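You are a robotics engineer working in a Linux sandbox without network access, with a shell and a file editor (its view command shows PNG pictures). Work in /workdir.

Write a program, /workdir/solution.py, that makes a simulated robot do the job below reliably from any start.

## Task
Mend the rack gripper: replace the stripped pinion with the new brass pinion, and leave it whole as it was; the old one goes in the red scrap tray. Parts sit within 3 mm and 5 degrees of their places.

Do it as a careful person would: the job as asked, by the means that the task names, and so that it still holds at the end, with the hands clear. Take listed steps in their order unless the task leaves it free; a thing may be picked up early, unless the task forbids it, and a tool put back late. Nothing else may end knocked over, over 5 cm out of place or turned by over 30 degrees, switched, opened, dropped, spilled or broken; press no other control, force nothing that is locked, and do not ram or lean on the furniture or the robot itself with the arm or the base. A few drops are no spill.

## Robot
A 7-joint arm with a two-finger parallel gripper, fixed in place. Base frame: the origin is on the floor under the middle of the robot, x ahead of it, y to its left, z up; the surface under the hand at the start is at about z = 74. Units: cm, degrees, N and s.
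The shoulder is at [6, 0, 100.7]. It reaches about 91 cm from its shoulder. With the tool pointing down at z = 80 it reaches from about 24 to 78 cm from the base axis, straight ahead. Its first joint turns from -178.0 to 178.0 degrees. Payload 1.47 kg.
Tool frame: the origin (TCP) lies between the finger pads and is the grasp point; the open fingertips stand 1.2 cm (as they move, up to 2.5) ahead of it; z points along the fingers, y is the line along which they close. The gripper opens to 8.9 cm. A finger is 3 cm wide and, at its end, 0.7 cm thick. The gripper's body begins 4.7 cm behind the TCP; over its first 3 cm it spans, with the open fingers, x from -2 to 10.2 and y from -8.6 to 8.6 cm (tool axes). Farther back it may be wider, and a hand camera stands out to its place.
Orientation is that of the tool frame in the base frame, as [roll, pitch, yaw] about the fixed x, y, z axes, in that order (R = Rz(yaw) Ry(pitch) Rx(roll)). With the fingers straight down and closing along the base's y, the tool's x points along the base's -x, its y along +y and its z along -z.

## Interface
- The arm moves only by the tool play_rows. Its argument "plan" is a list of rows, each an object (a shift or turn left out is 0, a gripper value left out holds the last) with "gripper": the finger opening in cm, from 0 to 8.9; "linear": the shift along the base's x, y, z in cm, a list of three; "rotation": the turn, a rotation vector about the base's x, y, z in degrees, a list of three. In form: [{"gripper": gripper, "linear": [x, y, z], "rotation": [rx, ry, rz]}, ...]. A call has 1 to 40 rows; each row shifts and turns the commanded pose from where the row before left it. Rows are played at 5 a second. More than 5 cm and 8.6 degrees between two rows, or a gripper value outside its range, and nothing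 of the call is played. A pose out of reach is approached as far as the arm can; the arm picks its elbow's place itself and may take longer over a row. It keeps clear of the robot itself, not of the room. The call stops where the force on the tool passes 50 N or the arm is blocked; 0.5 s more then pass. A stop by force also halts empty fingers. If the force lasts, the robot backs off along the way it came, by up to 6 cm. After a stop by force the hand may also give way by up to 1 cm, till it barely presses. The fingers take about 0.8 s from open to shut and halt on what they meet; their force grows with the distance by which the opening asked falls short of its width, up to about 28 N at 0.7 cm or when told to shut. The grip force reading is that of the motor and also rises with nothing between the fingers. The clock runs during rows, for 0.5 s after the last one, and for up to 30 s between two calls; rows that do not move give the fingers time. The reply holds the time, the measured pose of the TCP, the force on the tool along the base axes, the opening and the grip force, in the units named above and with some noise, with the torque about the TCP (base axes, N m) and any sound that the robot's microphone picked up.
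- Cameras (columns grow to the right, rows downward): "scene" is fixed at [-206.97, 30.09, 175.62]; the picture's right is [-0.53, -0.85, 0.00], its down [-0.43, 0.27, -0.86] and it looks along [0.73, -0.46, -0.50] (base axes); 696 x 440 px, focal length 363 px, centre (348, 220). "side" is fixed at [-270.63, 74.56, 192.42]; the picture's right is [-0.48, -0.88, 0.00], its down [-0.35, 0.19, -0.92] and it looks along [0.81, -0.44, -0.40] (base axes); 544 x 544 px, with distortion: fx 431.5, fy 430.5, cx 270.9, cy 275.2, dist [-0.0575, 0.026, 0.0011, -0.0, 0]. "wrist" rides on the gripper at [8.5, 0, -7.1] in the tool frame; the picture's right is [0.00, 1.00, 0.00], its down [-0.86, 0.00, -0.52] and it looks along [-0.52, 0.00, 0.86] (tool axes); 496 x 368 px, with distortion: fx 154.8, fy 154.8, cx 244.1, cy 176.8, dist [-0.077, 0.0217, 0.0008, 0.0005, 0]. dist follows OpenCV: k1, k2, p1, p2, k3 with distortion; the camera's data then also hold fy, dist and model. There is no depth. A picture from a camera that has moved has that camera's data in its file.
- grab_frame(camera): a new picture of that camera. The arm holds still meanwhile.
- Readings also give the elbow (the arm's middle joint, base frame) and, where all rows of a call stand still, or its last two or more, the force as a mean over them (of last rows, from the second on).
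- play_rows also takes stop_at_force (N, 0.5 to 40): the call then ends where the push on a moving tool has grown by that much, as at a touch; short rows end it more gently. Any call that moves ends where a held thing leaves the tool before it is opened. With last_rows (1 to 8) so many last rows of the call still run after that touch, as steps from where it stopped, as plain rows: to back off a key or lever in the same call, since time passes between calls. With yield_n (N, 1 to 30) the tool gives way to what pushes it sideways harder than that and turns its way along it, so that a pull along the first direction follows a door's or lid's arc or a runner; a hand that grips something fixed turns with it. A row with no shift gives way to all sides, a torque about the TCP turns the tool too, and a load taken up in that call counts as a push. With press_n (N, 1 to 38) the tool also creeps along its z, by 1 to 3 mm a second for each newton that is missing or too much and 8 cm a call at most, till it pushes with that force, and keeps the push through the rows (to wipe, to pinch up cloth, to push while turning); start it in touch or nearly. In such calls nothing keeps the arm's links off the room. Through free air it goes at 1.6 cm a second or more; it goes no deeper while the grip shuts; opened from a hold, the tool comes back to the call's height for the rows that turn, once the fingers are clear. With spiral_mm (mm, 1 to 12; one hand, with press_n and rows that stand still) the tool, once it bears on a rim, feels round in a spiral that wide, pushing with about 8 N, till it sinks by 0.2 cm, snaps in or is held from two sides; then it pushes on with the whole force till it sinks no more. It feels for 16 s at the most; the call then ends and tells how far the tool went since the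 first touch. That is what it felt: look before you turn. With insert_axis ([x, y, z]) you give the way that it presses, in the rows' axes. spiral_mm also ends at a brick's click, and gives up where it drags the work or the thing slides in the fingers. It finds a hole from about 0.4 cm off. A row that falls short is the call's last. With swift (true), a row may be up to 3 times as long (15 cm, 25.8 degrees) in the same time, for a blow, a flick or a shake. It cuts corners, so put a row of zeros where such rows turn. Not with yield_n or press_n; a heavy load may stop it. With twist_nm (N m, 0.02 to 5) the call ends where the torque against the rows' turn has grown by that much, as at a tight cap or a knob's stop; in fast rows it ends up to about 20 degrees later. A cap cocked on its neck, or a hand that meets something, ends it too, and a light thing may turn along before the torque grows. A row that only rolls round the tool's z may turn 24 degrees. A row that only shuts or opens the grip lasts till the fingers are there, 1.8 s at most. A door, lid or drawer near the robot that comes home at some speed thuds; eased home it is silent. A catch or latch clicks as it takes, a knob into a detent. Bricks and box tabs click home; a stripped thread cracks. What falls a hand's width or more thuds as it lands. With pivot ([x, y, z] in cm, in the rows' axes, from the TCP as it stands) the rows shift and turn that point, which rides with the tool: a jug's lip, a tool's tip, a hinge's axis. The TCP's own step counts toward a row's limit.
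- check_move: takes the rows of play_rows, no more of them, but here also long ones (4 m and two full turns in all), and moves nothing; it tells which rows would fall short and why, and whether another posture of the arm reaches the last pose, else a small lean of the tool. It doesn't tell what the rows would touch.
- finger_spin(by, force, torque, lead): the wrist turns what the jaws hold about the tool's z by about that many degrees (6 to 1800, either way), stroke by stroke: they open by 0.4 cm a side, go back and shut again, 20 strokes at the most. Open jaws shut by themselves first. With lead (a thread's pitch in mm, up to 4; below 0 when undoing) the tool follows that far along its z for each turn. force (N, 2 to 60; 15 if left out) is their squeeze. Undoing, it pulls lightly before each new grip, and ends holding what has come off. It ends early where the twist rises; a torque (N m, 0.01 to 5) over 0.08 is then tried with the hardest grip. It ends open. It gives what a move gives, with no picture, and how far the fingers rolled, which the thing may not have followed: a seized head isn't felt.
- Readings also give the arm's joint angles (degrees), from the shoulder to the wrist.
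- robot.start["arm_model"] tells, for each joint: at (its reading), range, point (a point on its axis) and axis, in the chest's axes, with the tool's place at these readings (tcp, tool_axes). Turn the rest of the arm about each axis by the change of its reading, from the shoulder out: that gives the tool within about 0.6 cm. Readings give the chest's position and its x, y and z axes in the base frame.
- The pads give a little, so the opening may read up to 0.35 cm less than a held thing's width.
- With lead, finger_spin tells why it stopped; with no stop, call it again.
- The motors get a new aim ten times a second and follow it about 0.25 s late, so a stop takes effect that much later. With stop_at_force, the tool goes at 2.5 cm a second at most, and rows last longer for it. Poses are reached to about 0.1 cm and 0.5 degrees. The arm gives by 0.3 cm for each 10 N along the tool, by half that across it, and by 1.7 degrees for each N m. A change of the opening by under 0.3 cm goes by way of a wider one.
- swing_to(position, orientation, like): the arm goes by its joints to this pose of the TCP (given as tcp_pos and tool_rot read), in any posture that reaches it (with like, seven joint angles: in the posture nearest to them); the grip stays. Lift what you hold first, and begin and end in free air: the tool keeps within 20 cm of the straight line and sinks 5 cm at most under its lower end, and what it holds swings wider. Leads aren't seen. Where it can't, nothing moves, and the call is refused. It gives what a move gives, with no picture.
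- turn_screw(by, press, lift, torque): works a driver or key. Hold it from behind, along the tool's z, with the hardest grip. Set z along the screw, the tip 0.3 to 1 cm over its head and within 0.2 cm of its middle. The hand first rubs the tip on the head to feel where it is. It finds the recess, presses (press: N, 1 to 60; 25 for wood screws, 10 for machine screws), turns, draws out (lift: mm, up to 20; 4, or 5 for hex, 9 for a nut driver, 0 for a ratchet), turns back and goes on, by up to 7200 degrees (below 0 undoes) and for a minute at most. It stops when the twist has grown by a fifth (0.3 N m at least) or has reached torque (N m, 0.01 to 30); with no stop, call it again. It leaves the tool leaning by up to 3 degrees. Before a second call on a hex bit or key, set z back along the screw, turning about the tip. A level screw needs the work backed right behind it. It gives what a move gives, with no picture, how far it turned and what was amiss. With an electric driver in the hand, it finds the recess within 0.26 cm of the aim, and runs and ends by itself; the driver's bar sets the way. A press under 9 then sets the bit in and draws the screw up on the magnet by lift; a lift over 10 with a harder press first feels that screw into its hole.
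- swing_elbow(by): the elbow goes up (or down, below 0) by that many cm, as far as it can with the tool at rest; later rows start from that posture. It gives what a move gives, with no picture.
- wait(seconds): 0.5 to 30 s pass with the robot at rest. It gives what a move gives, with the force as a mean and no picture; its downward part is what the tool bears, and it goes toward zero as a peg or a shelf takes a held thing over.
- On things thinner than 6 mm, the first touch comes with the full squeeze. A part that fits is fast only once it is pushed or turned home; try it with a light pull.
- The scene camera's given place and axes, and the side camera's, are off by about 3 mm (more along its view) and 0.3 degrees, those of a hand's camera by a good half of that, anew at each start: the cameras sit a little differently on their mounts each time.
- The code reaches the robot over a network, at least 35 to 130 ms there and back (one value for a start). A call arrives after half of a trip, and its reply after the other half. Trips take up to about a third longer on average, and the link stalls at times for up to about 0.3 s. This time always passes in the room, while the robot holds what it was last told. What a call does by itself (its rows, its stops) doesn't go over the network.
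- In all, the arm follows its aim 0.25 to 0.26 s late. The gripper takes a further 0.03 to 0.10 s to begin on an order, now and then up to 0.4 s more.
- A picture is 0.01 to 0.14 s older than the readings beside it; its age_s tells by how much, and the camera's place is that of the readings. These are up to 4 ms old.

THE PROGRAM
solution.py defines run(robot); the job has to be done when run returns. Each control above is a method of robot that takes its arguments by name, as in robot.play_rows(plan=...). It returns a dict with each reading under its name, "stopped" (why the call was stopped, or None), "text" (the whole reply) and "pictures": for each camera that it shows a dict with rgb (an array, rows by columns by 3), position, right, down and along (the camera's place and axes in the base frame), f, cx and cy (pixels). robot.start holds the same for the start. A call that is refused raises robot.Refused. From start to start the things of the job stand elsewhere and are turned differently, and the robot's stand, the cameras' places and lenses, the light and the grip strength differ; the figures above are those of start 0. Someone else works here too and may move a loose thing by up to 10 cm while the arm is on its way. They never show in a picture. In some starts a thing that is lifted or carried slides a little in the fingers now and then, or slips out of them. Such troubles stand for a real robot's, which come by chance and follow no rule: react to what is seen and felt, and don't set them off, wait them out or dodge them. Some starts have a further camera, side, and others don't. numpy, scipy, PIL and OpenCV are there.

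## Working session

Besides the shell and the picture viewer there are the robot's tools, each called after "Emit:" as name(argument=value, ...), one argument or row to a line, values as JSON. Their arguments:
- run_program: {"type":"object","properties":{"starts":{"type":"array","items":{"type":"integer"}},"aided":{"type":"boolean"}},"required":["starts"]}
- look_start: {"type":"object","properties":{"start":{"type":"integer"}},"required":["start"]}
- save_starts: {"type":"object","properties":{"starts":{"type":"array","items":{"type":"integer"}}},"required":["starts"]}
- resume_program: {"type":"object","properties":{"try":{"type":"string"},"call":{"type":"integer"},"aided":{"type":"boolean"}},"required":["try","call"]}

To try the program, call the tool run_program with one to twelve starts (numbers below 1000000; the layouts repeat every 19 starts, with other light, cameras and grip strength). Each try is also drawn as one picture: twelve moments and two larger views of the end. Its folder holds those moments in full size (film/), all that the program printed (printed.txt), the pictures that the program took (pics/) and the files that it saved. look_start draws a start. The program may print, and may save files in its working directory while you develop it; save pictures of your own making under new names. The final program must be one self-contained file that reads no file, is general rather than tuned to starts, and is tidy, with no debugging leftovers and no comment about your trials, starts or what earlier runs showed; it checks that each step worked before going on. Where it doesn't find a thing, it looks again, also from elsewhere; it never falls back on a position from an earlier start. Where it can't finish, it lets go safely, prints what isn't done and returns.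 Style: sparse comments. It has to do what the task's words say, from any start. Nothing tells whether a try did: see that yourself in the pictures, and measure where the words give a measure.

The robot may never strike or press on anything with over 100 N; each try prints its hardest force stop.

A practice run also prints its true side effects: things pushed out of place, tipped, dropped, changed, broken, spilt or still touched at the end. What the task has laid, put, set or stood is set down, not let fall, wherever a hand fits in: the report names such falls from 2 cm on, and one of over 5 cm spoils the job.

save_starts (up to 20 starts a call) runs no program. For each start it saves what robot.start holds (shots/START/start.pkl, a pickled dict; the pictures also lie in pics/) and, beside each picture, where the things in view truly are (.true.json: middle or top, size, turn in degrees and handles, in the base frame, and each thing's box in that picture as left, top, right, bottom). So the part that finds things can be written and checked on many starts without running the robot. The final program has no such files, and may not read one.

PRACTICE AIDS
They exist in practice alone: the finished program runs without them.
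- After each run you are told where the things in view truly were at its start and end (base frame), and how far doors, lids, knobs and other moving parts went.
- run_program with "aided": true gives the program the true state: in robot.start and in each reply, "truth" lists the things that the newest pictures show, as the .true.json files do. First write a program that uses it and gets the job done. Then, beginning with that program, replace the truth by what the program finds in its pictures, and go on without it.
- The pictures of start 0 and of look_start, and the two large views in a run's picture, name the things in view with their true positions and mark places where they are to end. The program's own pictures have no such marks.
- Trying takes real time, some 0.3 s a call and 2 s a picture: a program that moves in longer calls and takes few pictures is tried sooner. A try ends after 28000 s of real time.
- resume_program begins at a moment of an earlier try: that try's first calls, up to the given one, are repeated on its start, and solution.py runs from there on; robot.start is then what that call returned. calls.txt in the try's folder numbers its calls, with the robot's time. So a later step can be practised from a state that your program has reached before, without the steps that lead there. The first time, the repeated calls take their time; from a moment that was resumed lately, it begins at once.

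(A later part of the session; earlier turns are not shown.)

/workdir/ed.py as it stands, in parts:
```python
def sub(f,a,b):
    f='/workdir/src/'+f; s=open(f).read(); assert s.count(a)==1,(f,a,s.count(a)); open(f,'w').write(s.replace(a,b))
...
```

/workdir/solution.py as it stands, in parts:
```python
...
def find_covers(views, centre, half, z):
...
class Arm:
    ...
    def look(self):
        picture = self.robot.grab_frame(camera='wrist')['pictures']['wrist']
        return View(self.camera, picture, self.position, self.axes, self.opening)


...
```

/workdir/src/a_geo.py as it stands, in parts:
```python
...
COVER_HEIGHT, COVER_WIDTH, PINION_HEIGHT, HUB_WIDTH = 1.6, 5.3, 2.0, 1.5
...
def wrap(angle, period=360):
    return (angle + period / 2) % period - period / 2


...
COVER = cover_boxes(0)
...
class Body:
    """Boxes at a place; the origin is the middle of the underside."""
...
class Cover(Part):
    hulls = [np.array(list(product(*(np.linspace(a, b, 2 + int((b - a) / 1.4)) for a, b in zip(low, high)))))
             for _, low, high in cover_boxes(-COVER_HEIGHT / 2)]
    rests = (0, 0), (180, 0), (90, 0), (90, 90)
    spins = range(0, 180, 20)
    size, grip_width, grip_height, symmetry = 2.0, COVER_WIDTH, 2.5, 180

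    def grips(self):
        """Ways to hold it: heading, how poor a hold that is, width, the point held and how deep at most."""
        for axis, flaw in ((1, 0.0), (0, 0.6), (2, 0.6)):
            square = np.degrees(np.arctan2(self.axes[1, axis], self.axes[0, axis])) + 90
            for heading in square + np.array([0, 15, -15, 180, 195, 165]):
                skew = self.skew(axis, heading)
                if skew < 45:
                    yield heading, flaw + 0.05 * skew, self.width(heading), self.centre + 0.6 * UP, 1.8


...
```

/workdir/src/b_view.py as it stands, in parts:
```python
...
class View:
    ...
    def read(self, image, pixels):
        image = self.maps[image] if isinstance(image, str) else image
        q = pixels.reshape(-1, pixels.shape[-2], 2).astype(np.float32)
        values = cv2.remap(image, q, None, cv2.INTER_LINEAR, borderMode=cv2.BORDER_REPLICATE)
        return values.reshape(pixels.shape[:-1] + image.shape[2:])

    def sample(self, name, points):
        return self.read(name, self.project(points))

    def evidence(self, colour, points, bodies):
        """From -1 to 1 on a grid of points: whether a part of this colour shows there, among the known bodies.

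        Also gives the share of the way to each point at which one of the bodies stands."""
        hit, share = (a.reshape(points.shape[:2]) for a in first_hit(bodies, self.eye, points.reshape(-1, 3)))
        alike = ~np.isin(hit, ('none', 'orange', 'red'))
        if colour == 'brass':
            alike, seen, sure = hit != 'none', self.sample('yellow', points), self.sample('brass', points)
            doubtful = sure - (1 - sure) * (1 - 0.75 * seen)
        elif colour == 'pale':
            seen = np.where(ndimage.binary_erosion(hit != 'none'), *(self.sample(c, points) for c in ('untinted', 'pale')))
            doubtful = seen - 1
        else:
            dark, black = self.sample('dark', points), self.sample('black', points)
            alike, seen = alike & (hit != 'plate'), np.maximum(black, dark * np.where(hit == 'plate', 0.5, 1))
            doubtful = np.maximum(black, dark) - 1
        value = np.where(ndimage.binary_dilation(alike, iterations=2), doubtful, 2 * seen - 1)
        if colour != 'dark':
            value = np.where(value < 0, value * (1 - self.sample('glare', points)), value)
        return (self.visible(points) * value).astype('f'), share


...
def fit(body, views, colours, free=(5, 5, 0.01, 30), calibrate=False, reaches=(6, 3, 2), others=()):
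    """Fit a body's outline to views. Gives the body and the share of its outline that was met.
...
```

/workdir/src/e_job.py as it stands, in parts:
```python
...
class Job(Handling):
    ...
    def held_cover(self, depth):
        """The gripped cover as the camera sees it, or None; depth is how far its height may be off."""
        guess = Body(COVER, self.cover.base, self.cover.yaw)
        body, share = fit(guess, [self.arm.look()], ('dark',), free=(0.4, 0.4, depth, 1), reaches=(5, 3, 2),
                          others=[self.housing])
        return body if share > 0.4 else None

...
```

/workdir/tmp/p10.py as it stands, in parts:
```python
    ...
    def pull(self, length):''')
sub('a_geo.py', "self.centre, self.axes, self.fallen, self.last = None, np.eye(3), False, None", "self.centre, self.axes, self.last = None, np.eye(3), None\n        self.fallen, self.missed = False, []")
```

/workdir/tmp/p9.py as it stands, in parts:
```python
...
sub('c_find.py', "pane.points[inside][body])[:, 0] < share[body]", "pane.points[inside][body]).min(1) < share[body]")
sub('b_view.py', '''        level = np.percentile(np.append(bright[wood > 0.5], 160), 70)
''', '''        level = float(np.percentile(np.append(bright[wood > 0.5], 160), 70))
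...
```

```bash
cd /workdir && cat src/d_arm.py && cat src/z_dev.py
```

```text
class Trouble(Exception):
    """A step went wrong and may be tried again."""


def azimuth(point):
    return np.degrees(np.arctan2(point[1] - SHOULDER[1], point[0] - SHOULDER[0]))


def lag(point, heading):
    """The wrist's roll for this heading; its range is about 0 to 360."""
    return (azimuth(point) - heading) % 360


def stretch(place, heading, tilt):
    """How far the wrist is from the shoulder; the elbow is straight at about 65."""
    wrist = place - 26.9 * tool_axes(heading, tilt)[:, 2] - 7.6 * along(azimuth(place))
    return np.linalg.norm(wrist - SHOULDER)


def drawn_in(place, heading, tilt):
    return place - np.clip(stretch(place, heading, tilt) - 63, 0, 3) * along(azimuth(place))


def strain(place, heading, tilt):
    """How near a pose comes to the ends of the wrist's roll and of the arm's reach."""
    return np.interp(abs(lag(place, heading) - 180), [130, 155, 165], [0, 1, 30]) + \
        np.interp(stretch(place, heading, tilt), [16, 22, 61.5, 63.5, 65], [30, 0, 0, 1.5, 30])


class Arm:
    def __init__(self, robot):
        self.robot, self.reading, self.camera = robot, robot.start, Camera()
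        self.held = self.grasp = None
        self.snapped = False
        self.sync()

    @property
    def position(self):
        return np.array(self.reading['tcp_pos'], float)

    @property
    def axes(self):
        return Rotation.from_euler('xyz', self.reading['tool_rot'], degrees=True).as_matrix()

    @property
    def opening(self):
        return float(self.reading['gripper_width'])

    @property
    def force(self):
        return np.array(self.reading['contact_force'], float)

    @property
    def awkward(self):
        joints = self.reading['joint angles']
        return abs(joints[2]) > 70 or joints[3] < 32

    def sync(self):
        self.aim, self.aim_axes = self.position, self.axes
        across, ahead = self.aim_axes[:, 1], self.aim_axes[:, 2]
        heading = np.degrees(np.arctan2(-across[0], across[1]))
        roll = 180 + self.reading['joint angles'][6]
        self.heading = azimuth(self.aim) - roll - wrap(lag(self.aim, heading) - roll)
        self.tilt = np.degrees(np.arctan2(ahead @ along(heading), -ahead[2]))

    def note(self, reply):
        self.reading, part = reply, self.held
        sounds = str(reply.get('heard', ''))
        if 'snap' in sounds or 'pop' in sounds:
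            self.snapped = sounds.rfind('snap') > sounds.rfind('pop')
        if part:
            part.centre, part.axes = self.position + self.axes @ self.grasp[0], self.axes @ self.grasp[1]
            if self.opening < 0.25 or 'left the tool' in str(reply['stopped']):
                self.held = None
                part.lose()
                self.play([{'gripper': 1.0}, {'linear': [0, 0, 0.3]}])
                self.sync()
                raise Trouble(f'the {part.name} slipped out of the fingers')

    def play(self, rows, **options):
        self.note(self.robot.play_rows(plan=rows, **options))
        if self.reading['stopped'] or 'out of reach' in self.reading['text'] or 'press_n' in options:
            self.sync()
        return bool(self.reading['stopped'])

    def move(self, target, heading=None, tilt=None, step=4.0, opening=None, **options):
        """Go in a straight line; tells whether something stopped the move."""
        heading = self.heading if heading is None else azimuth(target) - lag(target, heading)
        tilt = self.tilt if tilt is None else tilt
        shift, turn, lean = target - self.aim, heading - self.heading, tilt - self.tilt
        rest = Rotation.from_matrix(tool_axes(self.heading, self.tilt).T @ self.aim_axes).as_rotvec(degrees=True)
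        count = int(max(np.linalg.norm(shift) / step, (np.hypot(turn, lean) + np.linalg.norm(rest)) / 8)) + 1
        rows, axes = [], self.aim_axes
        for share in np.arange(1, count + 1) / count:
            goal = tool_axes(self.heading + share * turn, self.tilt + share * lean) \
                @ Rotation.from_rotvec((1 - share) * rest, degrees=True).as_matrix()
            rows.append({'linear': (shift / count).tolist(),
                         'rotation': Rotation.from_matrix(goal @ axes.T).as_rotvec(degrees=True).tolist()})
            axes = goal
        if opening is not None:
            rows[0]['gripper'] = float(opening)
        self.aim, self.aim_axes, self.heading, self.tilt = np.array(target, float), axes, heading, tilt
        return any(self.play(rows[first:first + 40], **options) for first in range(0, count, 40))

    def shift(self, by, step=1.0, **options):
        count = min(40, int(np.linalg.norm(by) / step) + 1)
        self.aim = self.aim + by
        return self.play([{'linear': (by / count).tolist()}] * count, **options)

    def go(self, target, heading=None, tilt=None, **options):
        """A move through free air."""
        if self.move(target, heading, tilt, **options):
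            raise Trouble('the hand met something on its way')
        if np.linalg.norm(self.position - target) > 1.5:
            self.sync()
            raise Trouble('a pose is out of reach')

    def lower(self, target):
        """Come down toward a place, ready to stop at a touch."""
        back = self.aim - target
        if self.move(target, step=0.5, stop_at_force=5):
            self.shift(2 * back / max(np.linalg.norm(back), 0.1))
            raise Trouble('the hand met something on its way down')

    def settle(self, target, point=None, within=0.05):
        """Bring the TCP, or another point that rides with the tool, onto the target."""
        offset = np.zeros(3) if point is None else (point - self.position) @ self.axes
        for _ in range(5):
            error = target - self.position - self.axes @ offset
            if np.hypot(*error[:2]) < within and abs(error[2]) < 2 * within or np.linalg.norm(self.force) > 4:
                break
            self.shift(error * (0.6 if np.linalg.norm(error) < 0.3 else 0.9))

    def swing(self, target, heading, tilt=0.0):
        """Go by the joints, into the posture with the elbow upright."""
        like = [azimuth(target), 10, 0, 100, 0, 75, lag(target, heading) - 180]
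        angles = Rotation.from_matrix(tool_axes(heading, tilt)).as_euler('xyz', degrees=True)
        try:
            self.note(self.robot.swing_to(position=target.tolist(), orientation=angles.tolist(), like=like))
        except self.robot.Refused:
            self.move(target, heading, tilt)
        self.sync()

    def hold(self, part):
        self.held, self.grasp = part, ((part.centre - self.position) @ self.axes, self.axes.T @ part.axes)

    def grip(self, part, least, most):
        before = self.opening
        self.play([{'gripper': 0.0}])
        if not least < self.opening < most:
            self.release(before)
            raise Trouble(f'the {part.name} was not caught')
        self.hold(part)

    def release(self, opening=None):
        """Open the fingers and draw them back."""
        self.held = None
        self.play([{'gripper': min(8.9, opening or self.opening + SLACK)}])
        self.shift(-4 * self.aim_axes[:, 2])

    def look(self):
        picture = self.robot.grab_frame(camera='wrist')['pictures']['wrist']
        return View(self.camera, picture, self.position, self.axes, self.opening)


def hand_points(opening):
    """Points on the skin of the hand and wrist (tool frame), the fingertips as far out as they get in closing."""
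    y, tip = opening / 2, tip_reach(opening - SLACK)
    finger = ((y - SLACK / 2, tip), (y, tip), (y + 0.7, tip), (y + 0.9, 1.3), (y + 1.1, 0.4), (y + 1.4, -0.9),
              (y + 1.7, -2.1), (y + 3, -3.0), (y + 3.8, -3.5), (y + 4.6, -4.1), (y + 4.8, -6))
    points = [(x, side * b, z) for x in np.linspace(-1.5, 1.5, 5) for side in (-1, 1) for b, z in finger]
    points += [(x, b, -4.5) for x in (-2, 0, 2) for b in np.linspace(-5.5, 5.5, 9)]
    points += [(x, b, -4.7) for x in np.linspace(2, 10.2, 8) for b in np.linspace(-3, 3, 5)]
    points += [(x, b, -10) for x in (-4.5, 3, 11) for b in (-5, 0, 5)]
    points += [(*(radius * along(a))[:2], z) for radius, z in ((4.5, -14), (5, -18), (6, -23), (7, -29))
               for a in range(0, 360, 45)]
    return np.array(points)


class Bench:
    """The bare table, and the unknown things on it, which are taken to rise steeply from their edges."""

    def __init__(self, views, centre, table, known):
        self.table, self.step = table, 0.5
        sheet = Sheet(views, centre, 45, self.step)
        self.corner = np.array([sheet.x[0, 0], sheet.y[0, 0]])
        self.cells = np.stack([sheet.x, sheet.y, np.full(sheet.x.shape, table)], -1)
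        once = np.max([view.visible(self.cells) * view.sample('wood', self.cells) for view in views], 0) > 0.5
        patches = ndimage.label(ndimage.binary_opening(once, iterations=2))[0]
        wood = patches == np.bincount(patches[patches > 0], minlength=1).argmax()
        self.room = ndimage.distance_transform_edt(wood & (sheet.layer('wood', table)[0] > 0.6)) * self.step
        before = np.max([self.lookup(wood, at(SHOULDER, 0) + s * (self.cells - at(SHOULDER, 0)), 0)
                         for s in np.linspace(0.2, 1, 50)], 0)
        taken = np.min([body.distance(self.cells + 2 * UP) for body in known], 0) < 2.5
        unknown = ndimage.binary_opening(before & ~wood & ~taken, iterations=3)
        self.margin = (ndimage.distance_transform_edt(~unknown) - ndimage.distance_transform_edt(unknown)) * self.step
        self.on_table = ndimage.binary_erosion(taken | before & ~unknown, iterations=2)

    def lookup(self, grid, points, outside):
        index = (points[..., 1::-1] - self.corner[::-1]) / self.step
        return ndimage.map_coordinates(grid, np.moveaxis(index, -1, 0), order=0, cval=outside)

    def distance(self, points):
        margin, height = self.lookup(self.margin, points, 9), points[..., 2] - self.table
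        return np.maximum.reduce([margin, (height - 2.5 + 2 * margin) / 2.24, height - 28])




# ---- development harness
import pickle as _pk, time as _time, sys as _sys, traceback as _tb
class _Spy:
    def __init__(s, robot):
        s.r, s.start, s.Refused, s.k, s.last, s.T, s.n = robot, robot.start, robot.Refused, 0, robot.start, {}, 0
        s.rng = np.random.default_rng(int(_time.time() * 10) % 100000)
        s.log = open('log.txt', 'w')
        if 'wrist' in robot.start['pictures']: s.dump(robot.start, 'start')
    def who(s):
        return '>'.join(f.name for f in _tb.extract_stack() if f.filename == __file__ and f.name not in ('who', 'due', '_w', 'call', 'run', '_run', 'work', 'attempt', 'play', '<genexpr>', 'guesses', 'overviews', 'view_by', '<module>', '<lambda>', 'dump'))
    def dump(s, o, name):
        for t in o.get('truth') or []:
            if 'centre' in t: s.T[t['name']] = t
        pic = dict(o['pictures']['wrist']); R = Rotation.from_euler('xyz', s.last['tool_rot'], degrees=True).as_matrix()
        pic.update(tcp=np.array(s.last['tcp_pos']), rot=R, truth=o.get('truth'), w=s.last['gripper_width'], mount=_JOB[0].arm.camera.mount.copy() if _JOB else np.zeros(6))
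        _pk.dump(pic, open(f'{s.k:02d}_{name}.pkl', 'wb')); s.k += 1
        near = [(t['name'], np.round(R.T @ (t['centre'] - pic['tcp']), 2).tolist(), t.get('yaw'), t.get('tilt')) for t in o.get('truth') or [] if 'centre' in t and ('pinion' in t['name'] or 'cover' in t['name']) and np.linalg.norm(t['centre'] - pic['tcp']) < 6]
        print('   PIC', s.k - 1, name, near, file=s.log, flush=True)
    def due(s):
        part = _JOB and _JOB[0].arm.held
        if not part or _DROPS.get(part.name[:3], 0) <= 0: return False
        who = s.who(); over = apart(s.last['tcp_pos'], _JOB[0].shaft) < 3
        if _DROPS.get('low'):
            ok = over and who.endswith(('travel>go>move', 'settle>shift', 'put_on_shaft>lower>move', 'put_cover_back>lower>move')) and (part.name[:3] != 'cov' or len(_JOB[0].steps) == 1 or s.rng.random() < 0.5)
        else:
            ok = who.endswith('travel>go>move')
        if not ok or s.rng.random() > 0.55: return False
        _DROPS[part.name[:3]] -= 1
        return True
    def drop(s, kw):
        g, plan = s.rng, kw['plan']; k = int(g.integers(0, len(plan) + 1)); w = s.last['gripper_width']
        if _DROPS.get('low'): k = min(k, 2)
        if k: s.r.play_rows(plan=plan[:k]); s.n += 1
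        a = g.random() * 360; up = 0 if _DROPS.get('low') else g.choice([0, 0, 1.5]); rot = (along(a) * g.choice([0, 4, 7]) * (up > 0)).tolist(); side = along(g.random() * 360) * 0.3 * g.random()
        rows = [{'linear': [0, 0, up / 2]}] * 2 + [{'rotation': rot}] * 4 + [{'linear': side.tolist(), 'gripper': w + 0.8}] * 3 + [{}] * 2 + [{'rotation': [-x for x in rot], 'linear': [0, 0, 0.6]}] * 4
        s.r.play_rows(plan=rows); s.n += 1
        o = s.r.play_rows(plan=[{'gripper': 0.0}])
        print('  TEST DROP', _JOB[0].arm.held.name, 'at', o['tcp_pos'], 'up', up, 'rot %.0f' % (4 * np.linalg.norm(rot)), 'w', o['gripper_width'])
        return o
    def __getattr__(s, name):
        def call(**kw):
            o = s.drop(kw) if name == 'play_rows' and s.due() else getattr(s.r, name)(**kw); s.n += 1
            if name == 'grab_frame':
                s.dump(o, s.who().replace('>look', '').replace('>', '-')[:60])
            elif 'tcp_pos' in o:
                s.last = o
                print(s.n, s.who(), len(kw.get('plan', [])), {k: v for k, v in kw.items() if k not in ('plan', 'position', 'orientation', 'like')} or '', 't', o['time_s'], 'at', o['tcp_pos'], o['tool_rot'], 'F', o['contact_force'], 'w', o['gripper_width'], 'J', [round(j) for j in o['joint angles']], (o['stopped'] or '')[:70], o.get('heard', ''), 'REACH' if 'out of reach' in o['text'] else '', file=s.log, flush=True)
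            return o
        return call
_JOB = []
_DROPS = {}
_init = Job.__init__
def _new(self, robot):
    _init(self, robot); _JOB.append(self)
Job.__init__ = _new
_run = run
_work = Job.work
def _w(self):
    try: _work(self)
    except Trouble: raise
    except Exception: _tb.print_exc(limit=-3); raise
Job.work = _w
_find_pose = find_pose
def find_pose(part, views, guess, table, bodies):
    t0 = _time.process_time(); c, R, q = _find_pose(part, views, guess, table, bodies); spy = _JOB[0].arm.robot
    t = spy.T.get({'cover': 'gear cover'}.get(part.name, part.name))
    print('  pose', part.name[:5], 'pic', spy.k - 1, np.round(c, 1), 'tilt %.0f q %.2f' % (np.degrees(np.arccos(np.clip(R[2, 2], -1, 1))), q), '| true', t and (t['centre'], t['tilt']))
    _pk.dump(dict(name=part.name, pics=list(range(spy.k - len(views), spy.k)), guess=guess, table=table, bodies=[(b.boxes, b.origin, b.axes) for b in bodies], c=c, R=R, q=q, true=t, mount=views[0].camera.mount, drift=views[0].camera.drift, wood=views[0].camera.wood), open(f'pose_{spy.k - 1}.pk', 'wb'))
    return c, R, q
def run(robot):
    spy = _Spy(robot); t0 = _time.process_time()
    try:
        _run(spy)
    finally:
        j = _JOB[0]
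        print('calls', spy.n, 'pics', spy.k, 'cpu %.0f' % (_time.process_time() - t0), 't', spy.last['time_s'], 'housing', j.housing and np.round(j.housing.origin, 2), j.housing and round(j.housing.yaw, 1), 'seat', j.seat and np.round(j.seat.origin, 2))
        _pk.dump(dict(bench=j.bench and vars(j.bench), housing=j.housing and (j.housing.origin, j.housing.yaw), tray=j.tray and (j.tray.origin, j.tray.yaw)), open('state.pk', 'wb'))
```

```bash
cd /workdir && sed -n 1,300p src/e_job.py
```

```text
Option = namedtuple('Option', 'liking opening poses')


class Workshop:
    """What is known of the bench, and the ways of getting about it and of finding things on it."""

    def __init__(self, robot):
        self.arm, self.table = Arm(robot), TABLE_ABOUT
        self.housing = self.bench = self.tray = None
        self.jarred = False
        self.cover = Cover('cover', 'dark')
        self.old, self.brass = Pinion('stripped pinion', 'pale'), Pinion('brass pinion', 'brass')

    @property
    def shaft(self):
        return self.housing.origin + FLOOR * UP

    def bodies(self, but=None):
        parts = [p.body for p in (self.cover, self.old, self.brass)
                 if p.centre is not None and p is not but and p is not self.arm.held]
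        return [body for body in (self.housing, self.tray) if body is not None] + parts

    def skin(self, opening):
        points, arm = hand_points(opening), self.arm
        return np.vstack([points, arm.grasp[0] + arm.held.points @ arm.grasp[1].T]) if arm.held else points

    def swept(self, poses, opening):
        skin = self.skin(opening)
        return np.vstack([place + skin @ tool_axes(heading, tilt).T for place, heading, tilt in poses])

    def clearance(self, points, but=None):
        return min(thing.distance(points).min() for thing in self.bodies(but) + [self.bench])

    def choose(self, options, but=None):
        """The best liked option that also has room for the hand and suits the arm; and that room."""
        best, merit, roll = None, -np.inf, lag(self.arm.aim, self.arm.heading)
        for option in sorted(options, key=lambda o: -o.liking):
            if option.liking <= merit:
                break
            effort = max(strain(*pose) for pose in option.poses)
            value = option.liking - effort - 0.002 * abs(lag(*option.poses[0][:2]) - roll)
            if value > merit and effort < 20:
                room = self.clearance(self.swept(option.poses, option.opening), but)
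                value -= np.interp(room, [-5, 0, 0.5, 2], [30, 6, 1, 0])
                if value > merit:
                    best, merit = (option, room), value
        if best is None:
            raise Trouble('there is no pose for the hand')
        return best

    def rise(self):
        """Go high over the table; a twisted or overstretched arm takes its usual posture there."""
        arm = self.arm
        top = at(SHOULDER + min(apart(arm.aim, SHOULDER), 58) * along(azimuth(arm.aim)), self.table + HIGH - 2)
        if arm.aim[2] < top[2] - 2:
            arm.move(drawn_in(at(arm.aim, max(arm.aim[2], self.table + 14)), arm.heading, arm.tilt))
            arm.move(top)
        if arm.awkward:
            arm.swing(top, arm.heading)

    def travel(self, target, heading, tilt=0.0, opening=None):
        """Rise no more than needed, cross over and stay above the target."""
        arm = self.arm
        if arm.awkward:
            self.rise()
        turn = azimuth(target) - lag(target, heading) - arm.heading
        path = [(at(arm.aim + s * (target - arm.aim), 0), arm.heading + s * turn, arm.tilt + s * (tilt - arm.tilt))
                for s in np.linspace(0, 1, 25)]
        points = self.swept(path, max(arm.opening, opening or 0))
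        z = max(target[2], self.table + 2.6 - points[:, 2].min())
        while z < self.table + HIGH and self.clearance(points + z * UP) < 0.7:
            z += 0.5
        if z > arm.aim[2] + 0.2:
            arm.go(drawn_in(at(arm.aim, z), arm.heading, arm.tilt), step=2.0)
        arm.go(drawn_in(at(target, z), heading, tilt), heading, tilt, opening=opening, step=2.5 if arm.held else 4.0)

    def view_by(self, options):
        option, room = self.choose(options)
        if room < 0:
            raise Trouble('there is no room to look from')
        place, heading, tilt = option.poses[0]
        self.travel(place, heading, tilt, None if self.arm.held else option.opening)
        if np.linalg.norm(self.arm.aim - place) > 1:
            self.arm.go(place)
        return self.arm.look()

    def view_over(self, place, opening):
        return self.view_by(Option(-0.2 * rise, opening, [(place + 6 * along(heading) + rise * UP, heading, 0)])
                            for heading in self.arm.heading + np.arange(0, 360, 15) for rise in (12, 16))

    def view_aslant(self, place, views):
        """Look at a place from a side that is new and open."""
        options, bodies = [], [self.housing]
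        for heading, (back, rise) in product(range(0, 360, 15), ((4, 8), (2, 12), (-2, 16))):
            tcp = place - back * along(heading) + rise * UP
            eye = tcp + tool_axes(heading) @ CAMERA
            blocked = (first_hit(bodies, eye, place + disc(1.5, -2.5, 0))[1] < 0.9).mean()
            novelty = min(np.linalg.norm(eye - view.eye) for view in views)
            options.append(Option(0.12 * min(novelty, 18) - 0.1 * rise - 4 * blocked, 8.9, [(tcp, heading, 0)]))
        return self.view_by(options)

    def overview(self, outward, aside):
        """Look down from high up, at a place given relative to the housing as seen from the robot."""
        bearing = azimuth(self.housing.origin)
        eye = self.housing.origin + outward * along(bearing) + aside * along(bearing + 90)
        eye = SHOULDER + np.clip(apart(eye, SHOULDER), 34, 57) * along(azimuth(eye))
        heading = azimuth(eye) - 110
        self.rise()
        self.arm.go(at(eye - tool_axes(heading, -20) @ CAMERA, self.table + HIGH - 2), heading, -20)
        return self.arm.look()

    def overviews(self):
        for outward, aside in ((-7, 0), (-7, 18), (-7, -18), (5, 8), (-20, 0), (-16, 32), (-16, -32)):
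            yield self.overview(outward, aside)

    def find_gripper(self):
        """Sweep round until a second view, taken from above it, confirms a sighting."""
        arm, z = self.arm, self.table + HIGH + 2
        start = azimuth(arm.position)
        self.rise()
        for aside in (-20, -55, 15, -90, 50, -125, 85, -35, 0, -70, 35):
            bearing, radius, sighting = np.clip(start + aside, -150, 150), 52, None
            for _ in range(3):
                arm.swing(at(SHOULDER + radius * along(bearing), z), bearing - 110, -20)
                view = arm.look()
                body = find_housing(view, self.table)
                if body is None:
                    break
                if sighting and apart(body.origin, sighting[0].origin) < 2:
                    self.housing = body
                    return [sighting[1], view]
                sighting = body, view
                bearing, radius = azimuth(body.origin) - 4, np.clip(apart(body.origin, SHOULDER), 40, 58)
        raise Trouble('the rack gripper was not found')

    def survey(self):
        views = self.find_gripper() + [self.overview(-7, 16), self.overview(-7, -16)]
        self.housing = fit(self.housing, views, ('orange', 'dark'), free=(1, 1, 0.5, 5))[0]
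        self.table = self.housing.origin[2]
        self.tray = find_tray(views, self.housing.origin, 40, self.table)
        spots = find_pinions(views, self.housing.origin, 35, self.table)
        close = self.measure_housing(views)
        self.bench = Bench(views + close, self.housing.origin, self.table, self.bodies())
        if spots:
            self.brass.stand(at(spots[0], self.table))

    def measure_housing(self, views):
        """Close views from three sides fix the housing's place and the error of the camera's mount."""
        arm, centre, close = self.arm, self.housing.origin, []
        heading = min((self.housing.yaw, self.housing.yaw + 180), key=lambda h: abs(lag(centre, h) - 150))
        way = -1 if lag(centre, heading) < 180 else 1
        side = min(180, (325 - lag(centre, heading)) if way < 0 else lag(centre, heading) - 35)
        for turn, ahead, tilt, height in ((side, 2, 0, 13), (side, 8, 0, 13), (side / 2, 4, -25, 14),
                                          (0, 8, 0, 13), (0, 1, 0, 12.5)):
            h = heading + way * turn
            arm.go(at(centre + ahead * along(h), self.table + height), h, tilt, opening=8.9)
            close.append(arm.look())
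        body, share = fit(Body(CLOSED_HOUSING, centre, heading), views + close, ('orange', 'dark'),
                          free=(1, 1, 0.3, 5), calibrate=True, reaches=(6, 3, 2, 2))
        if share < 0.45:
            raise Trouble('the rack gripper could not be measured')
        self.table = body.origin[2]
        self.housing = Body(HOUSING + PINS, body.origin, body.yaw)
        self.cover.stand(body.origin + WALL * UP, body.yaw)
        self.old.stand(self.shaft, body.yaw)
        return close

    def find_scrap_tray(self):
        for view in self.overviews():
            tray = find_tray([view], self.housing.origin, 40, self.table)
            if tray is not None:
                self.tray = find_tray([self.view_over(tray.origin, self.arm.opening)], tray.origin, 20, self.table)
                if self.tray is not None:
                    return
        raise Trouble('the scrap tray was not found')

    def examine(self, part, guess, tried):
        """Look at the blobs round a guess from three sides; tells whether one of them is the part."""
        above = self.view_over(guess, 8.9)
        blobs = [blob for blob in find_blobs(part, above, self.bench, self.bodies(), guess, 14)
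                 if all(apart(blob, place) > 2 for place in tried)]
        for blob in blobs[:2]:
            tried.append(blob)
            views = [above]
            for _ in range(2):
                views.append(self.view_aslant(blob, views))
            clarity, _, rise = pinion_on(self.shaft, views)
            if part is not self.cover and apart(blob, self.shaft) < 2 and clarity > 0.54:
                part.stand(self.shaft + rise * UP, self.housing.yaw)
                return True
            centre, axes, quality = find_pose(part, views, blob, self.table, self.bodies())
            if quality > (0.3 if self.housing.distance(centre) < 3 else 0.42):
                part.centre, part.axes = centre, max((axes, axes @ turned(180)), key=lambda a: np.vdot(a, part.axes))
                return True
        return False

    def locate(self, part):
        """Find out where and how a part lies, beginning where it last was."""
        def guesses():
            if part.last is not None:
                yield at(part.last, self.table + (WALL if apart(part.last, self.housing.origin) < 6 else 1))
            for view in self.overviews():
                near = self.housing.origin if part.last is None else part.last
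                yield from find_blobs(part, view, self.bench, self.bodies(), near, 35)[:2]

        part.lose()
        self.jarred |= part.last is not None and apart(part.last, self.shaft) < 6
        tried = []
        for guess in guesses():
            if all(apart(guess, place) > 2 for place in tried):
                try:
                    if self.examine(part, guess, tried):
                        self.jarred |= apart(part.centre, self.shaft) < 8
                        return
                except Trouble as trouble:
                    print(f'Looking for the {part.name}: {trouble}.')
        raise Trouble(f'the {part.name} was not found')


class Handling(Workshop):
    """Picking parts up, putting them down and standing them upright."""

    def approach(self, option, rise):
        place, heading, tilt = option.poses[0]
        above = place - rise * tool_axes(heading, tilt)[:, 2]
        self.travel(above, heading, tilt, option.opening)
        self.arm.lower(above)

    def close_on(self, part, place, least, most):
        self.arm.lower(place - 0.3 * self.arm.aim_axes[:, 2])
        self.arm.settle(place)
        self.arm.grip(part, least, most)

    def feel_down(self, part, place):
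        """Come down to a grip; a shallow one goes on toward the part's middle until the fingertips touch."""
        arm, ahead = self.arm, self.arm.aim_axes[:, 2]
        deeper = np.clip((part.centre - place) @ ahead - tip_reach(arm.opening) + 0.3, 0, 0.8)
        arm.lower(place - ahead)
        arm.settle(place - ahead, within=0.1)
        if arm.shift((1 + deeper) * ahead, step=0.15, stop_at_force=4):
            arm.shift(-0.15 * ahead)

    def pull(self, length):
        arm, part = self.arm, self.arm.held
        if arm.shift(-length * arm.aim_axes[:, 2], step=0.2, stop_at_force=22):
            arm.release()
            raise Trouble(f'the {part.name} is stuck')

    def square_grip(self, part, turns=None):
        """The grip from straight above on an upright part, and the room that it has."""
        place = part.base + part.grip_height * UP
        return self.choose((Option(-0.3 * bool(turn), part.grip_width + SLACK,
                                   [(place + rise * UP, part.yaw + turn, 0) for rise in (0, 1.5, 3)])
                            for turn in turns or range(0, 360, part.symmetry)), part)

    def grip_seated(self, part, turns):
        option = self.square_grip(part, turns)[0]
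        self.approach(option, 3)
        self.close_on(part, option.poses[0][0], part.grip_width - 0.3, part.grip_width + 0.3)

    def pick_loose(self, part, right=True):
        """Pick a part up however it lies. Gives the tilt at which to set it down."""
        if part is not self.cover and apart(part.base, self.shaft) < 0.01:
            self.grip_seated(part, (-30, 30))
            self.pull(2.4)
            return 0.0
        options, tilts = [], [0] if apart(part.centre, self.shaft) < 0.6 else [30, 0, -20, -40]
        for (heading, flaw, width, point, deepest), tilt in product(part.grips(), tilts):
            goal = part.righting(heading, tilt) if right else tilt
            axes, after, skin = tool_axes(heading, tilt), tool_axes(heading, goal)[2], hand_points(width + SLACK)
            missed = sum(t == tilt and abs(wrap(h - heading, 180)) < 20 for h, t in part.missed)
            for side, depth in product((0, -0.6, 0.6, -1.1, 1.1), deepest * np.arange(1, -0.45, -0.125)):
                place = point - axes @ [side, 0, tip_reach(width) - depth]
                if place[2] + (skin @ axes[2]).min() < self.table + 0.15:
                    continue
                fall = ((part.centre + part.points @ part.axes.T - place) @ axes @ after).min() - (skin @ after).min()
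                liking = 3 * min(depth, 0.6) + 0.5 * depth - flaw - 0.7 * abs(side) - 0.01 * abs(tilt) \
                    + abs(goal - tilt) / 30 - max(fall - 0.2, 0) - missed
                options.append(Option(liking, min(8.9, width + SLACK),
                                      [(place - back * axes[:, 2], heading, tilt) for back in (0, 1.5, 3)]))
        option, room = self.choose(options, part)
        if room < -0.3:
            raise Trouble(f'the fingers cannot get at the {part.name}')
        place, heading, tilt = option.poses[0]
        goal = part.righting(heading, tilt) if right else tilt
        part.missed.append((heading, tilt))
        self.approach(option, 3)
        self.feel_down(part, place)
        self.arm.grip(part, 0.25, option.opening - 0.15)
        self.pull(2.5)
        part.missed.clear()
        return goal

    def placing(self, spot, heading, tilt):
        """The pose in which the held part is over a spot and it, or the fingers, just touch there."""
        axes = tool_axes(heading, tilt)
        depth = (self.skin(self.arm.opening) @ axes[2]).min()
        return at(spot - axes @ self.arm.grasp[0], spot[2] - depth), heading, tilt

    def set_down(self, place):
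```

```bash
cd /workdir && sed -n 300,580p src/e_job.py; cat lg.sh ed.py
```

```text
    def set_down(self, place):
        arm = self.arm
        arm.lower(place + 1.6 * UP)
        if not arm.shift(-2.6 * UP, step=0.15, stop_at_force=4):
            raise Trouble(f'nothing bore the {arm.held.name} where it was to stand')
        arm.release()

    def park(self, tilt=0.0):
        """Set the held part down on bare table near by; a fallen one with room to turn it over."""
        arm, part, bench = self.arm, self.arm.held, self.bench
        cells, room = bench.cells[::3, ::3].reshape(-1, 3), bench.room[::3, ::3].ravel()
        liking = np.minimum(room, 7) - 0.12 * np.linalg.norm(cells - part.centre, axis=1)
        liking += sum(np.minimum(body.distance(cells + 2 * UP), 8) for body in self.bodies())
        options = []
        for i in np.argsort(-liking)[:150]:
            for heading in azimuth(cells[i]) - np.array([90, 115, 245, 270]) if part.fallen else [arm.heading]:
                place = self.placing(cells[i], heading, tilt)[0]
                poses = [(place + UP, heading, tilt)]
                if part.fallen:
                    poses += [(cells[i] + 4 * UP, heading + turn, 30) for turn in (0, 180)]
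                options.append(Option(liking[i], arm.opening + SLACK, poses))
        place, heading, tilt = self.choose(options)[0].poses[0]
        self.travel(place + UP, heading, tilt)
        try:
            self.set_down(place - UP)
        except Trouble:
            if arm.held:
                bench.room[np.linalg.norm(bench.cells - at(place, self.table), axis=-1) < 7] = 0
            raise

    def stand_up(self, part):
        """Regrip a part until it stands upright on the table, with room for the hand round it."""
        part.fallen = True
        for _ in range(6):
            self.locate(part)
            if part.axes[2, 2] > 0.995 and abs(part.base[2] - self.table) < 0.15 and self.square_grip(part)[1] > 0.6:
                part.fallen = False
                return
            self.park(self.pick_loose(part))
        raise Trouble(f'the {part.name} could not be stood up')

    def close_jaws(self):
        """A falling part may have shifted the racks: ease both jaws back to their stops."""
        arm, yaw, middle = self.arm, self.housing.yaw, self.housing.origin + 10.4 * UP
        self.approach(self.choose(Option(0, 0.0, [(middle, yaw + half, 0)]) for half in (0, 180))[0], 3)
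        arm.lower(middle)
        for side in (0, 180):
            arm.move(middle + 4.4 * along(yaw + side), step=0.2, stop_at_force=4)
            arm.go(middle, step=1.0)
        self.jarred = False

    def pick_upright(self, part, measure):
        """Grip a part squarely. measure(view, reach) updates its place, if it is seen within that reach."""
        arm = self.arm
        if part.fallen or part.centre is None:
            self.stand_up(part)
        if self.jarred:
            self.close_jaws()
        for _ in range(3):
            view = self.view_over(part.centre, part.grip_width + SLACK)
            seen = measure(view, 13)
            if not seen or apart(part.centre, view.eye) < 6.5:
                break
        option, room = self.square_grip(part)
        if not seen or room < 0.4:
            part.fallen = True
            raise Trouble(f'the {part.name} does not stand free where it was')
        self.approach(option, 4.8 - part.grip_height + 0.9)
        if not measure(arm.look(), 0.7):
            raise Trouble(f'the {part.name} has been moved')
        self.close_on(part, part.base + part.grip_height * UP, part.grip_width - 0.3, part.grip_width + 0.3)

    def empty_hand(self):
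        if self.arm.held:
            self.arm.held.fallen = True
            self.pull(2.5)
            self.park()


class Job(Handling):
    def __init__(self, robot):
        super().__init__(robot)
        self.seat = None
        self.steps = [('find the rack gripper', self.survey, 3),
                      ('take the cover off', self.take_cover_off, 8),
                      ('put the stripped pinion in the tray', self.scrap_old_pinion, 8),
                      ('fit the brass pinion', self.fit_brass, 10),
                      ('put the cover back', self.put_cover_back, 10)]

    def measure_brass(self, view, reach):
        brass = self.brass
        spots = [spot for spot in find_pinions([view], brass.base, reach + 3, self.table)
                 if apart(spot, brass.base) < reach + 0.3]
        if not spots:
            return False
        if reach < 1:
            top, contrast = find_bore(view, brass.base + PINION_HEIGHT * UP, 0.4)
            if contrast > 0.4:
                brass.stand(at(top, self.table), brass.yaw)
            return True
        top, contrast = find_bore(view, spots[0] + PINION_HEIGHT * UP)
        base = at(top, self.table) if contrast > 0.1 else spots[0]
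        brass.stand(base, tooth_phase(view, base)[0])
        return True

    def measure_cover(self, view, reach):
        cover = self.cover
        guesses = find_covers([view], cover.base, reach, self.table) if reach > 1 else [Body(COVER, cover.base, cover.yaw)]
        fits = [fit(guess, [view], ('dark',), reaches=(5, 3, 2), others=[self.housing]) for guess in guesses]
        body, share = max(fits, key=lambda f: f[1], default=(None, 0))
        if share < 0.5:
            return False
        turn = wrap(body.yaw - cover.yaw, 180)
        if reach < 1 and (apart(body.origin, cover.base) > reach or abs(turn) > 4):
            return False
        cover.stand(body.origin, cover.yaw + turn)
        return True

    def held_cover(self, depth):
        """The gripped cover as the camera sees it, or None; depth is how far its height may be off."""
        guess = Body(COVER, self.cover.base, self.cover.yaw)
        body, share = fit(guess, [self.arm.look()], ('dark',), free=(0.4, 0.4, depth, 1), reaches=(5, 3, 2),
                          others=[self.housing])
        return body if share > 0.4 else None

    def take_cover_off(self):
        cover = self.cover
        if cover.fallen:
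            return self.stand_up(cover)
        self.grip_seated(cover, [0])
        self.seat = self.held_cover(0.01) or Body(COVER, cover.base, cover.yaw)
        self.pull(1.6)
        self.park()

    def in_tray(self, point):
        u, v, height = self.tray.local(point)
        return abs(u) < 5 and abs(v) < 3.5 and height < 3

    def carry_to_tray(self):
        arm = self.arm
        for _ in range(4):
            tray = self.tray
            spots = [tray.world(np.array([u, v, TRAY_FLOOR + 0.8])) for u in (-2.5, 0, 2.5) for v in (-1, 0, 1)]
            options = [Option(-0.2 * apart(spot, tray.origin) + 0.05 * tilt, arm.opening + SLACK,
                              [self.placing(spot + rise * UP, heading, tilt) for rise in (0, 3)])
                       for spot, heading, tilt in product(spots, range(0, 360, 15), (0, -20))]
            option = self.choose(options)[0]
            above, heading, tilt = option.poses[1]
            self.travel(above, heading, tilt)
            arm.lower(above)
            view = arm.look()
            seen, share = fit(tray, [view], ('red',), reaches=(6, 4, 3), others=[self.housing])
            self.tray = seen if share > 0.42 else find_tray([view], tray.origin, 15, self.table)
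            if self.tray is None:
                self.find_scrap_tray()
            elif apart(self.tray.origin, tray.origin) < 1 and abs(wrap(self.tray.yaw - tray.yaw, 180)) < 15:
                return self.set_down(option.poses[0][0] - 0.8 * UP)
        raise Trouble('the scrap tray could not be reached')

    def scrap_old_pinion(self):
        old = self.old
        if self.tray is None:
            self.find_scrap_tray()
        if old.fallen:
            self.locate(old)
        self.pick_loose(old, right=False)
        self.carry_to_tray()
        old.fallen = True
        if not any(map(self.in_tray, find_blobs(old, self.arm.look(), self.bench, self.bodies(old), old.centre, 8))):
            self.locate(old)
            if not self.in_tray(old.centre):
                raise Trouble('the stripped pinion is not in the tray')

    def put_on_shaft(self):
        arm, brass, shaft = self.arm, self.brass, self.shaft
        above = shaft + (brass.grip_height + 2.6) * UP
        heading = self.housing.yaw - wrap(brass.yaw - arm.heading, 30) + 0.5
        heading += min((-30, 30), key=lambda turn: abs(lag(above, heading + turn) - 180))
        self.travel(above, heading)
        arm.lower(above)
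        top = brass.base + PINION_HEIGHT * UP
        seen, contrast = find_bore(arm.look(), top, 0.5)
        if abs(arm.opening - HUB_WIDTH) > 0.25 or contrast > 0.4 and apart(seen, top) > 0.45:
            raise Trouble('the brass pinion has shifted in the fingers')
        if contrast > 0.4:
            brass.centre += seen - top
            arm.hold(brass)
        arm.settle(shaft + 2.3 * UP, brass.base)
        arm.shift(-2.7 * UP, step=0.1, stop_at_force=10)
        if brass.base[2] > shaft[2] + 1.25:
            arm.play([{}] * 5, press_n=8, spiral_mm=4)
        if brass.base[2] > shaft[2] + 1.25:
            raise Trouble('the brass pinion did not go onto the shaft')
        arm.release()

    def fit_brass(self):
        """On the shaft, a pinion that rides on the racks or has pushed them aside is turned into line."""
        arm, brass = self.arm, self.brass
        self.pick_upright(brass, self.measure_brass)
        self.put_on_shaft()
        heading = arm.heading
        for count, extra in enumerate((0, 3, -3, 7, 12, 0)):
            clarity, phase, rise = pinion_on(self.shaft, [arm.look()])
            brass.stand(self.shaft + rise * UP, phase)
            seated, skew = rise < 0.25, wrap(phase - self.housing.yaw - 8, 30) + 8
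            print('  teeth %.1f clarity %.2f rise %.1f' % (skew, clarity, rise))
            if clarity < 0.35:
                break
            if seated and (abs(skew) < 3.5 or count > 2):
                return
            arm.go(arm.aim, heading, 0)
            self.close_on(brass, brass.base + brass.grip_height * UP, HUB_WIDTH - 0.3, HUB_WIDTH + 0.3)
            if not seated:
                arm.shift(0.2 * UP)
            arm.move(arm.aim, heading - (skew if seated else wrap(skew - extra, 30)), 0, twist_nm=0.3)
            arm.shift(-(rise + 0.7) * UP, step=0.1, stop_at_force=10)
            arm.release()
        brass.fallen = True
        raise Trouble('the brass pinion is not seated')

    def put_cover_back(self):
        arm, cover, seat = self.arm, self.cover, self.seat
        self.pick_upright(cover, self.measure_cover)
        above = seat.origin + (cover.grip_height + 1.6) * UP
        flip = 180 * round((cover.yaw - arm.heading) / 180)
        heading = min((seat.yaw - flip, seat.yaw), key=lambda h: strain(above, h, 0) > 2)
        self.travel(above, heading)
        arm.lower(above)
        seen = self.held_cover(1.0)
        if seen is None or abs(arm.opening - COVER_WIDTH) > 0.25:
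            raise Trouble('the cover has shifted in the fingers')
        print('  held cover', np.round((seen.origin - cover.base) @ arm.axes, 2), round(wrap(seen.yaw - arm.heading, 180), 1))
        cover.stand(seen.origin, seen.yaw)
        arm.hold(cover)
        arm.snapped = False
        for du, dv in ((0, 0), (.13, 0), (-.13, 0), (0, .13), (0, -.13), (.26, 0), (-.26, 0)):
            arm.settle(seat.world(np.array([du, dv, 1.1])), cover.base, 0.04)
            arm.shift(-2.0 * UP, step=0.1, stop_at_force=20)
            if arm.snapped:
                break
            arm.shift(0.6 * UP, step=0.2)
        else:
            raise Trouble('the cover did not snap home')
        arm.release()
        cover.stand(seat.origin, seat.yaw)
        body, share = fit(seat, [arm.look()], ('dark',), free=(0.05, 0.05, 1, 1), others=[self.housing])
        print('  cover rise %.2f %.2f' % (body.origin[2] - seat.origin[2], share))
        if not arm.snapped or share < 0.4 or body.origin[2] > seat.origin[2] + 0.35:
            cover.fallen = True
            raise Trouble('the cover is not seated')

    def work(self):
        while self.steps:
            name, step, tries = self.steps[0]
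            for left in reversed(range(tries)):
                try:
                    self.empty_hand()
                    step()
                    break
                except (Trouble, self.arm.robot.Refused) as trouble:
                    print(f'Trying to {name}: {trouble}.')
                    if not left:
                        raise
            self.steps.pop(0)

    def stand_clear(self):
        for action in (self.empty_hand, self.empty_hand, self.rise):
            try:
                action()
            except (Trouble, self.arm.robot.Refused) as trouble:
                print(f'Standing clear: {trouble}.')


def run(robot):
    job = Job(robot)
    try:
        job.work()
        print('Done: the brass pinion is fitted, the cover is back on and the stripped pinion is in the tray.')
    except Exception as trouble:
        print(f'Stopped ({trouble}). Not done: {", ".join(step[0] for step in job.steps)}.')
    job.stand_clear()
#!/bin/bash
# lg.sh run [grep pattern] [from] [count]
grep -E "${2:-.}" runs/$1/log.txt | sed -E 's/pick_upright>//; s/scrap_old_pinion/scrap/; s/put_cover_back/back/; s/take_cover_off/off/; s/fit_brass/fitb/; s/>move//; s/\{.stop_at_force.: ([0-9]+)\}/f\1/; s/stopped in row ([0-9]+): (.{22}).{0,32}/STOP\1 \2/; s/, /,/g' | tail -n +${3:-1} | head -${4:-60} | cut -c1-210
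def sub(f,a,b):
    f='/workdir/src/'+f; s=open(f).read(); assert s.count(a)==1,(f,a,s.count(a)); open(f,'w').write(s.replace(a,b))
def between(f,a,b,new):
    f='/workdir/src/'+f; s=open(f).read(); i=s.index(a); j=s.index(b,i) if b else len(s); open(f,'w').write(s[:i]+new+s[j:])
```

```bash
cd /workdir && cp -r src src_v4 && cat > /tmp/e1.py <<'EOF'
import sys; sys.path.insert(0,'/workdir')
from ed import *
sub('e_job.py', """            print('  teeth %.1f clarity %.2f rise %.1f' % (skew, clarity, rise))\n""", "")
sub('e_job.py', """        print('  held cover', np.round((seen.origin - cover.base) @ arm.axes, 2), round(wrap(seen.yaw - arm.heading, 180), 1))\n""", "")
sub('e_job.py', """        print('  cover rise %.2f %.2f' % (body.origin[2] - seat.origin[2], share))\n""", "")
sub('e_job.py', """        guesses = find_covers([view], cover.base, reach, self.table) if reach > 1 else [Body(COVER, cover.base, cover.yaw)]
""", """        guesses = find_covers([view], cover.base, reach, self.table) if reach > 1 else [cover.standing]
""")
sub('e_job.py', """        guess = Body(COVER, self.cover.base, self.cover.yaw)
        body, share = fit(guess, [self.arm.look()], ('dark',), free=(0.4, 0.4, depth, 1), reaches=(5, 3, 2),
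                          others=[self.housing])
""", """        body, share = fit(self.cover.standing, [self.arm.look()], ('dark',), free=(0.4, 0.4, depth, 1),
                          reaches=(5, 3, 2), others=[self.housing])
""")
sub('e_job.py', """self.held_cover(0.01) or Body(COVER, cover.base, cover.yaw)""", """self.held_cover(0.01) or cover.standing""")
sub('a_geo.py', """    size, grip_width, grip_height, symmetry = 2.0, COVER_WIDTH, 2.5, 180

""", """    size, grip_width, grip_height, symmetry = 2.0, COVER_WIDTH, 2.5, 180

    @property
    def standing(self):
        return Body(COVER, self.base, self.yaw)

""")
sub('b_view.py', """            seen = np.where(ndimage.binary_erosion(hit != 'none'), *(self.sample(c, points) for c in ('untinted', 'pale')))
""", """            backed = ndimage.binary_erosion(hit != 'none')
            seen = np.where(backed, self.sample('untinted', points), self.sample('pale', points))
""")
EOF
python3 /tmp/e1.py && ./build.sh final && awk 'length>120{print FILENAME": "FNR": "length}' solution.py; python3 -m pyflakes solution.py 2>&1 | head; python3 -m pycodestyle --max-line-length=120 solution.py 2>&1 | head; grep -n -B1 -A3 -P '^\s*$' solution.py | head -0; python3 - <<'EOF'
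import ast,re,collections
s=open('/workdir/solution.py').read()
t=ast.parse(s)
names=collections.Counter(re.findall(r'[A-Za-z_][A-Za-z_0-9]*',s))
print([n for n,c in names.items() if c==1 and n in {x.name for x in ast.walk(t) if isinstance(x,(ast.FunctionDef,ast.ClassDef))}|{x.id for x in ast.walk(t) if isinstance(x,ast.Name)}|{x.arg for x in ast.walk(t) if isinstance(x,ast.arg)}|{x.attr for x in ast.walk(t) if isinstance(x,ast.Attribute) and isinstance(x.ctx,ast.Store)}])
print([m.start() for m in re.finditer(r'\n\n\n\n',s)])
# unused locals
for f in ast.walk(t):
    if isinstance(f,ast.FunctionDef):
        st={x.id for x in ast.walk(f) if isinstance(x,ast.Name) and isinstance(x.ctx,ast.Store)}|{a.arg for a in f.args.args}
        ld={x.id for x in ast.walk(f) if isinstance(x,ast.Name) and isinstance(x.ctx,ast.Load)}
        if st-ld-{'_','self'}: print(f.name, st-ld-{'_','self'})
EOF
grep -n "print(" solution.py
```

```text
python3.13: No module named pyflakes
python3.13: No module named pycodestyle
['isinstance', 'super', 'map', 'enumerate', 'reversed']
[]
1150:                    print(f'Looking for the {part.name}: {trouble}.')
1490:                    print(f'Trying to {name}: {trouble}.')
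1500:                print(f'Standing clear: {trouble}.')
1507:        print('Done: the brass pinion is fitted, the cover is back on and the stripped pinion is in the tray.')
1509:        print(f'Stopped ({trouble}). Not done: {", ".join(step[0] for step in job.steps)}.')
```

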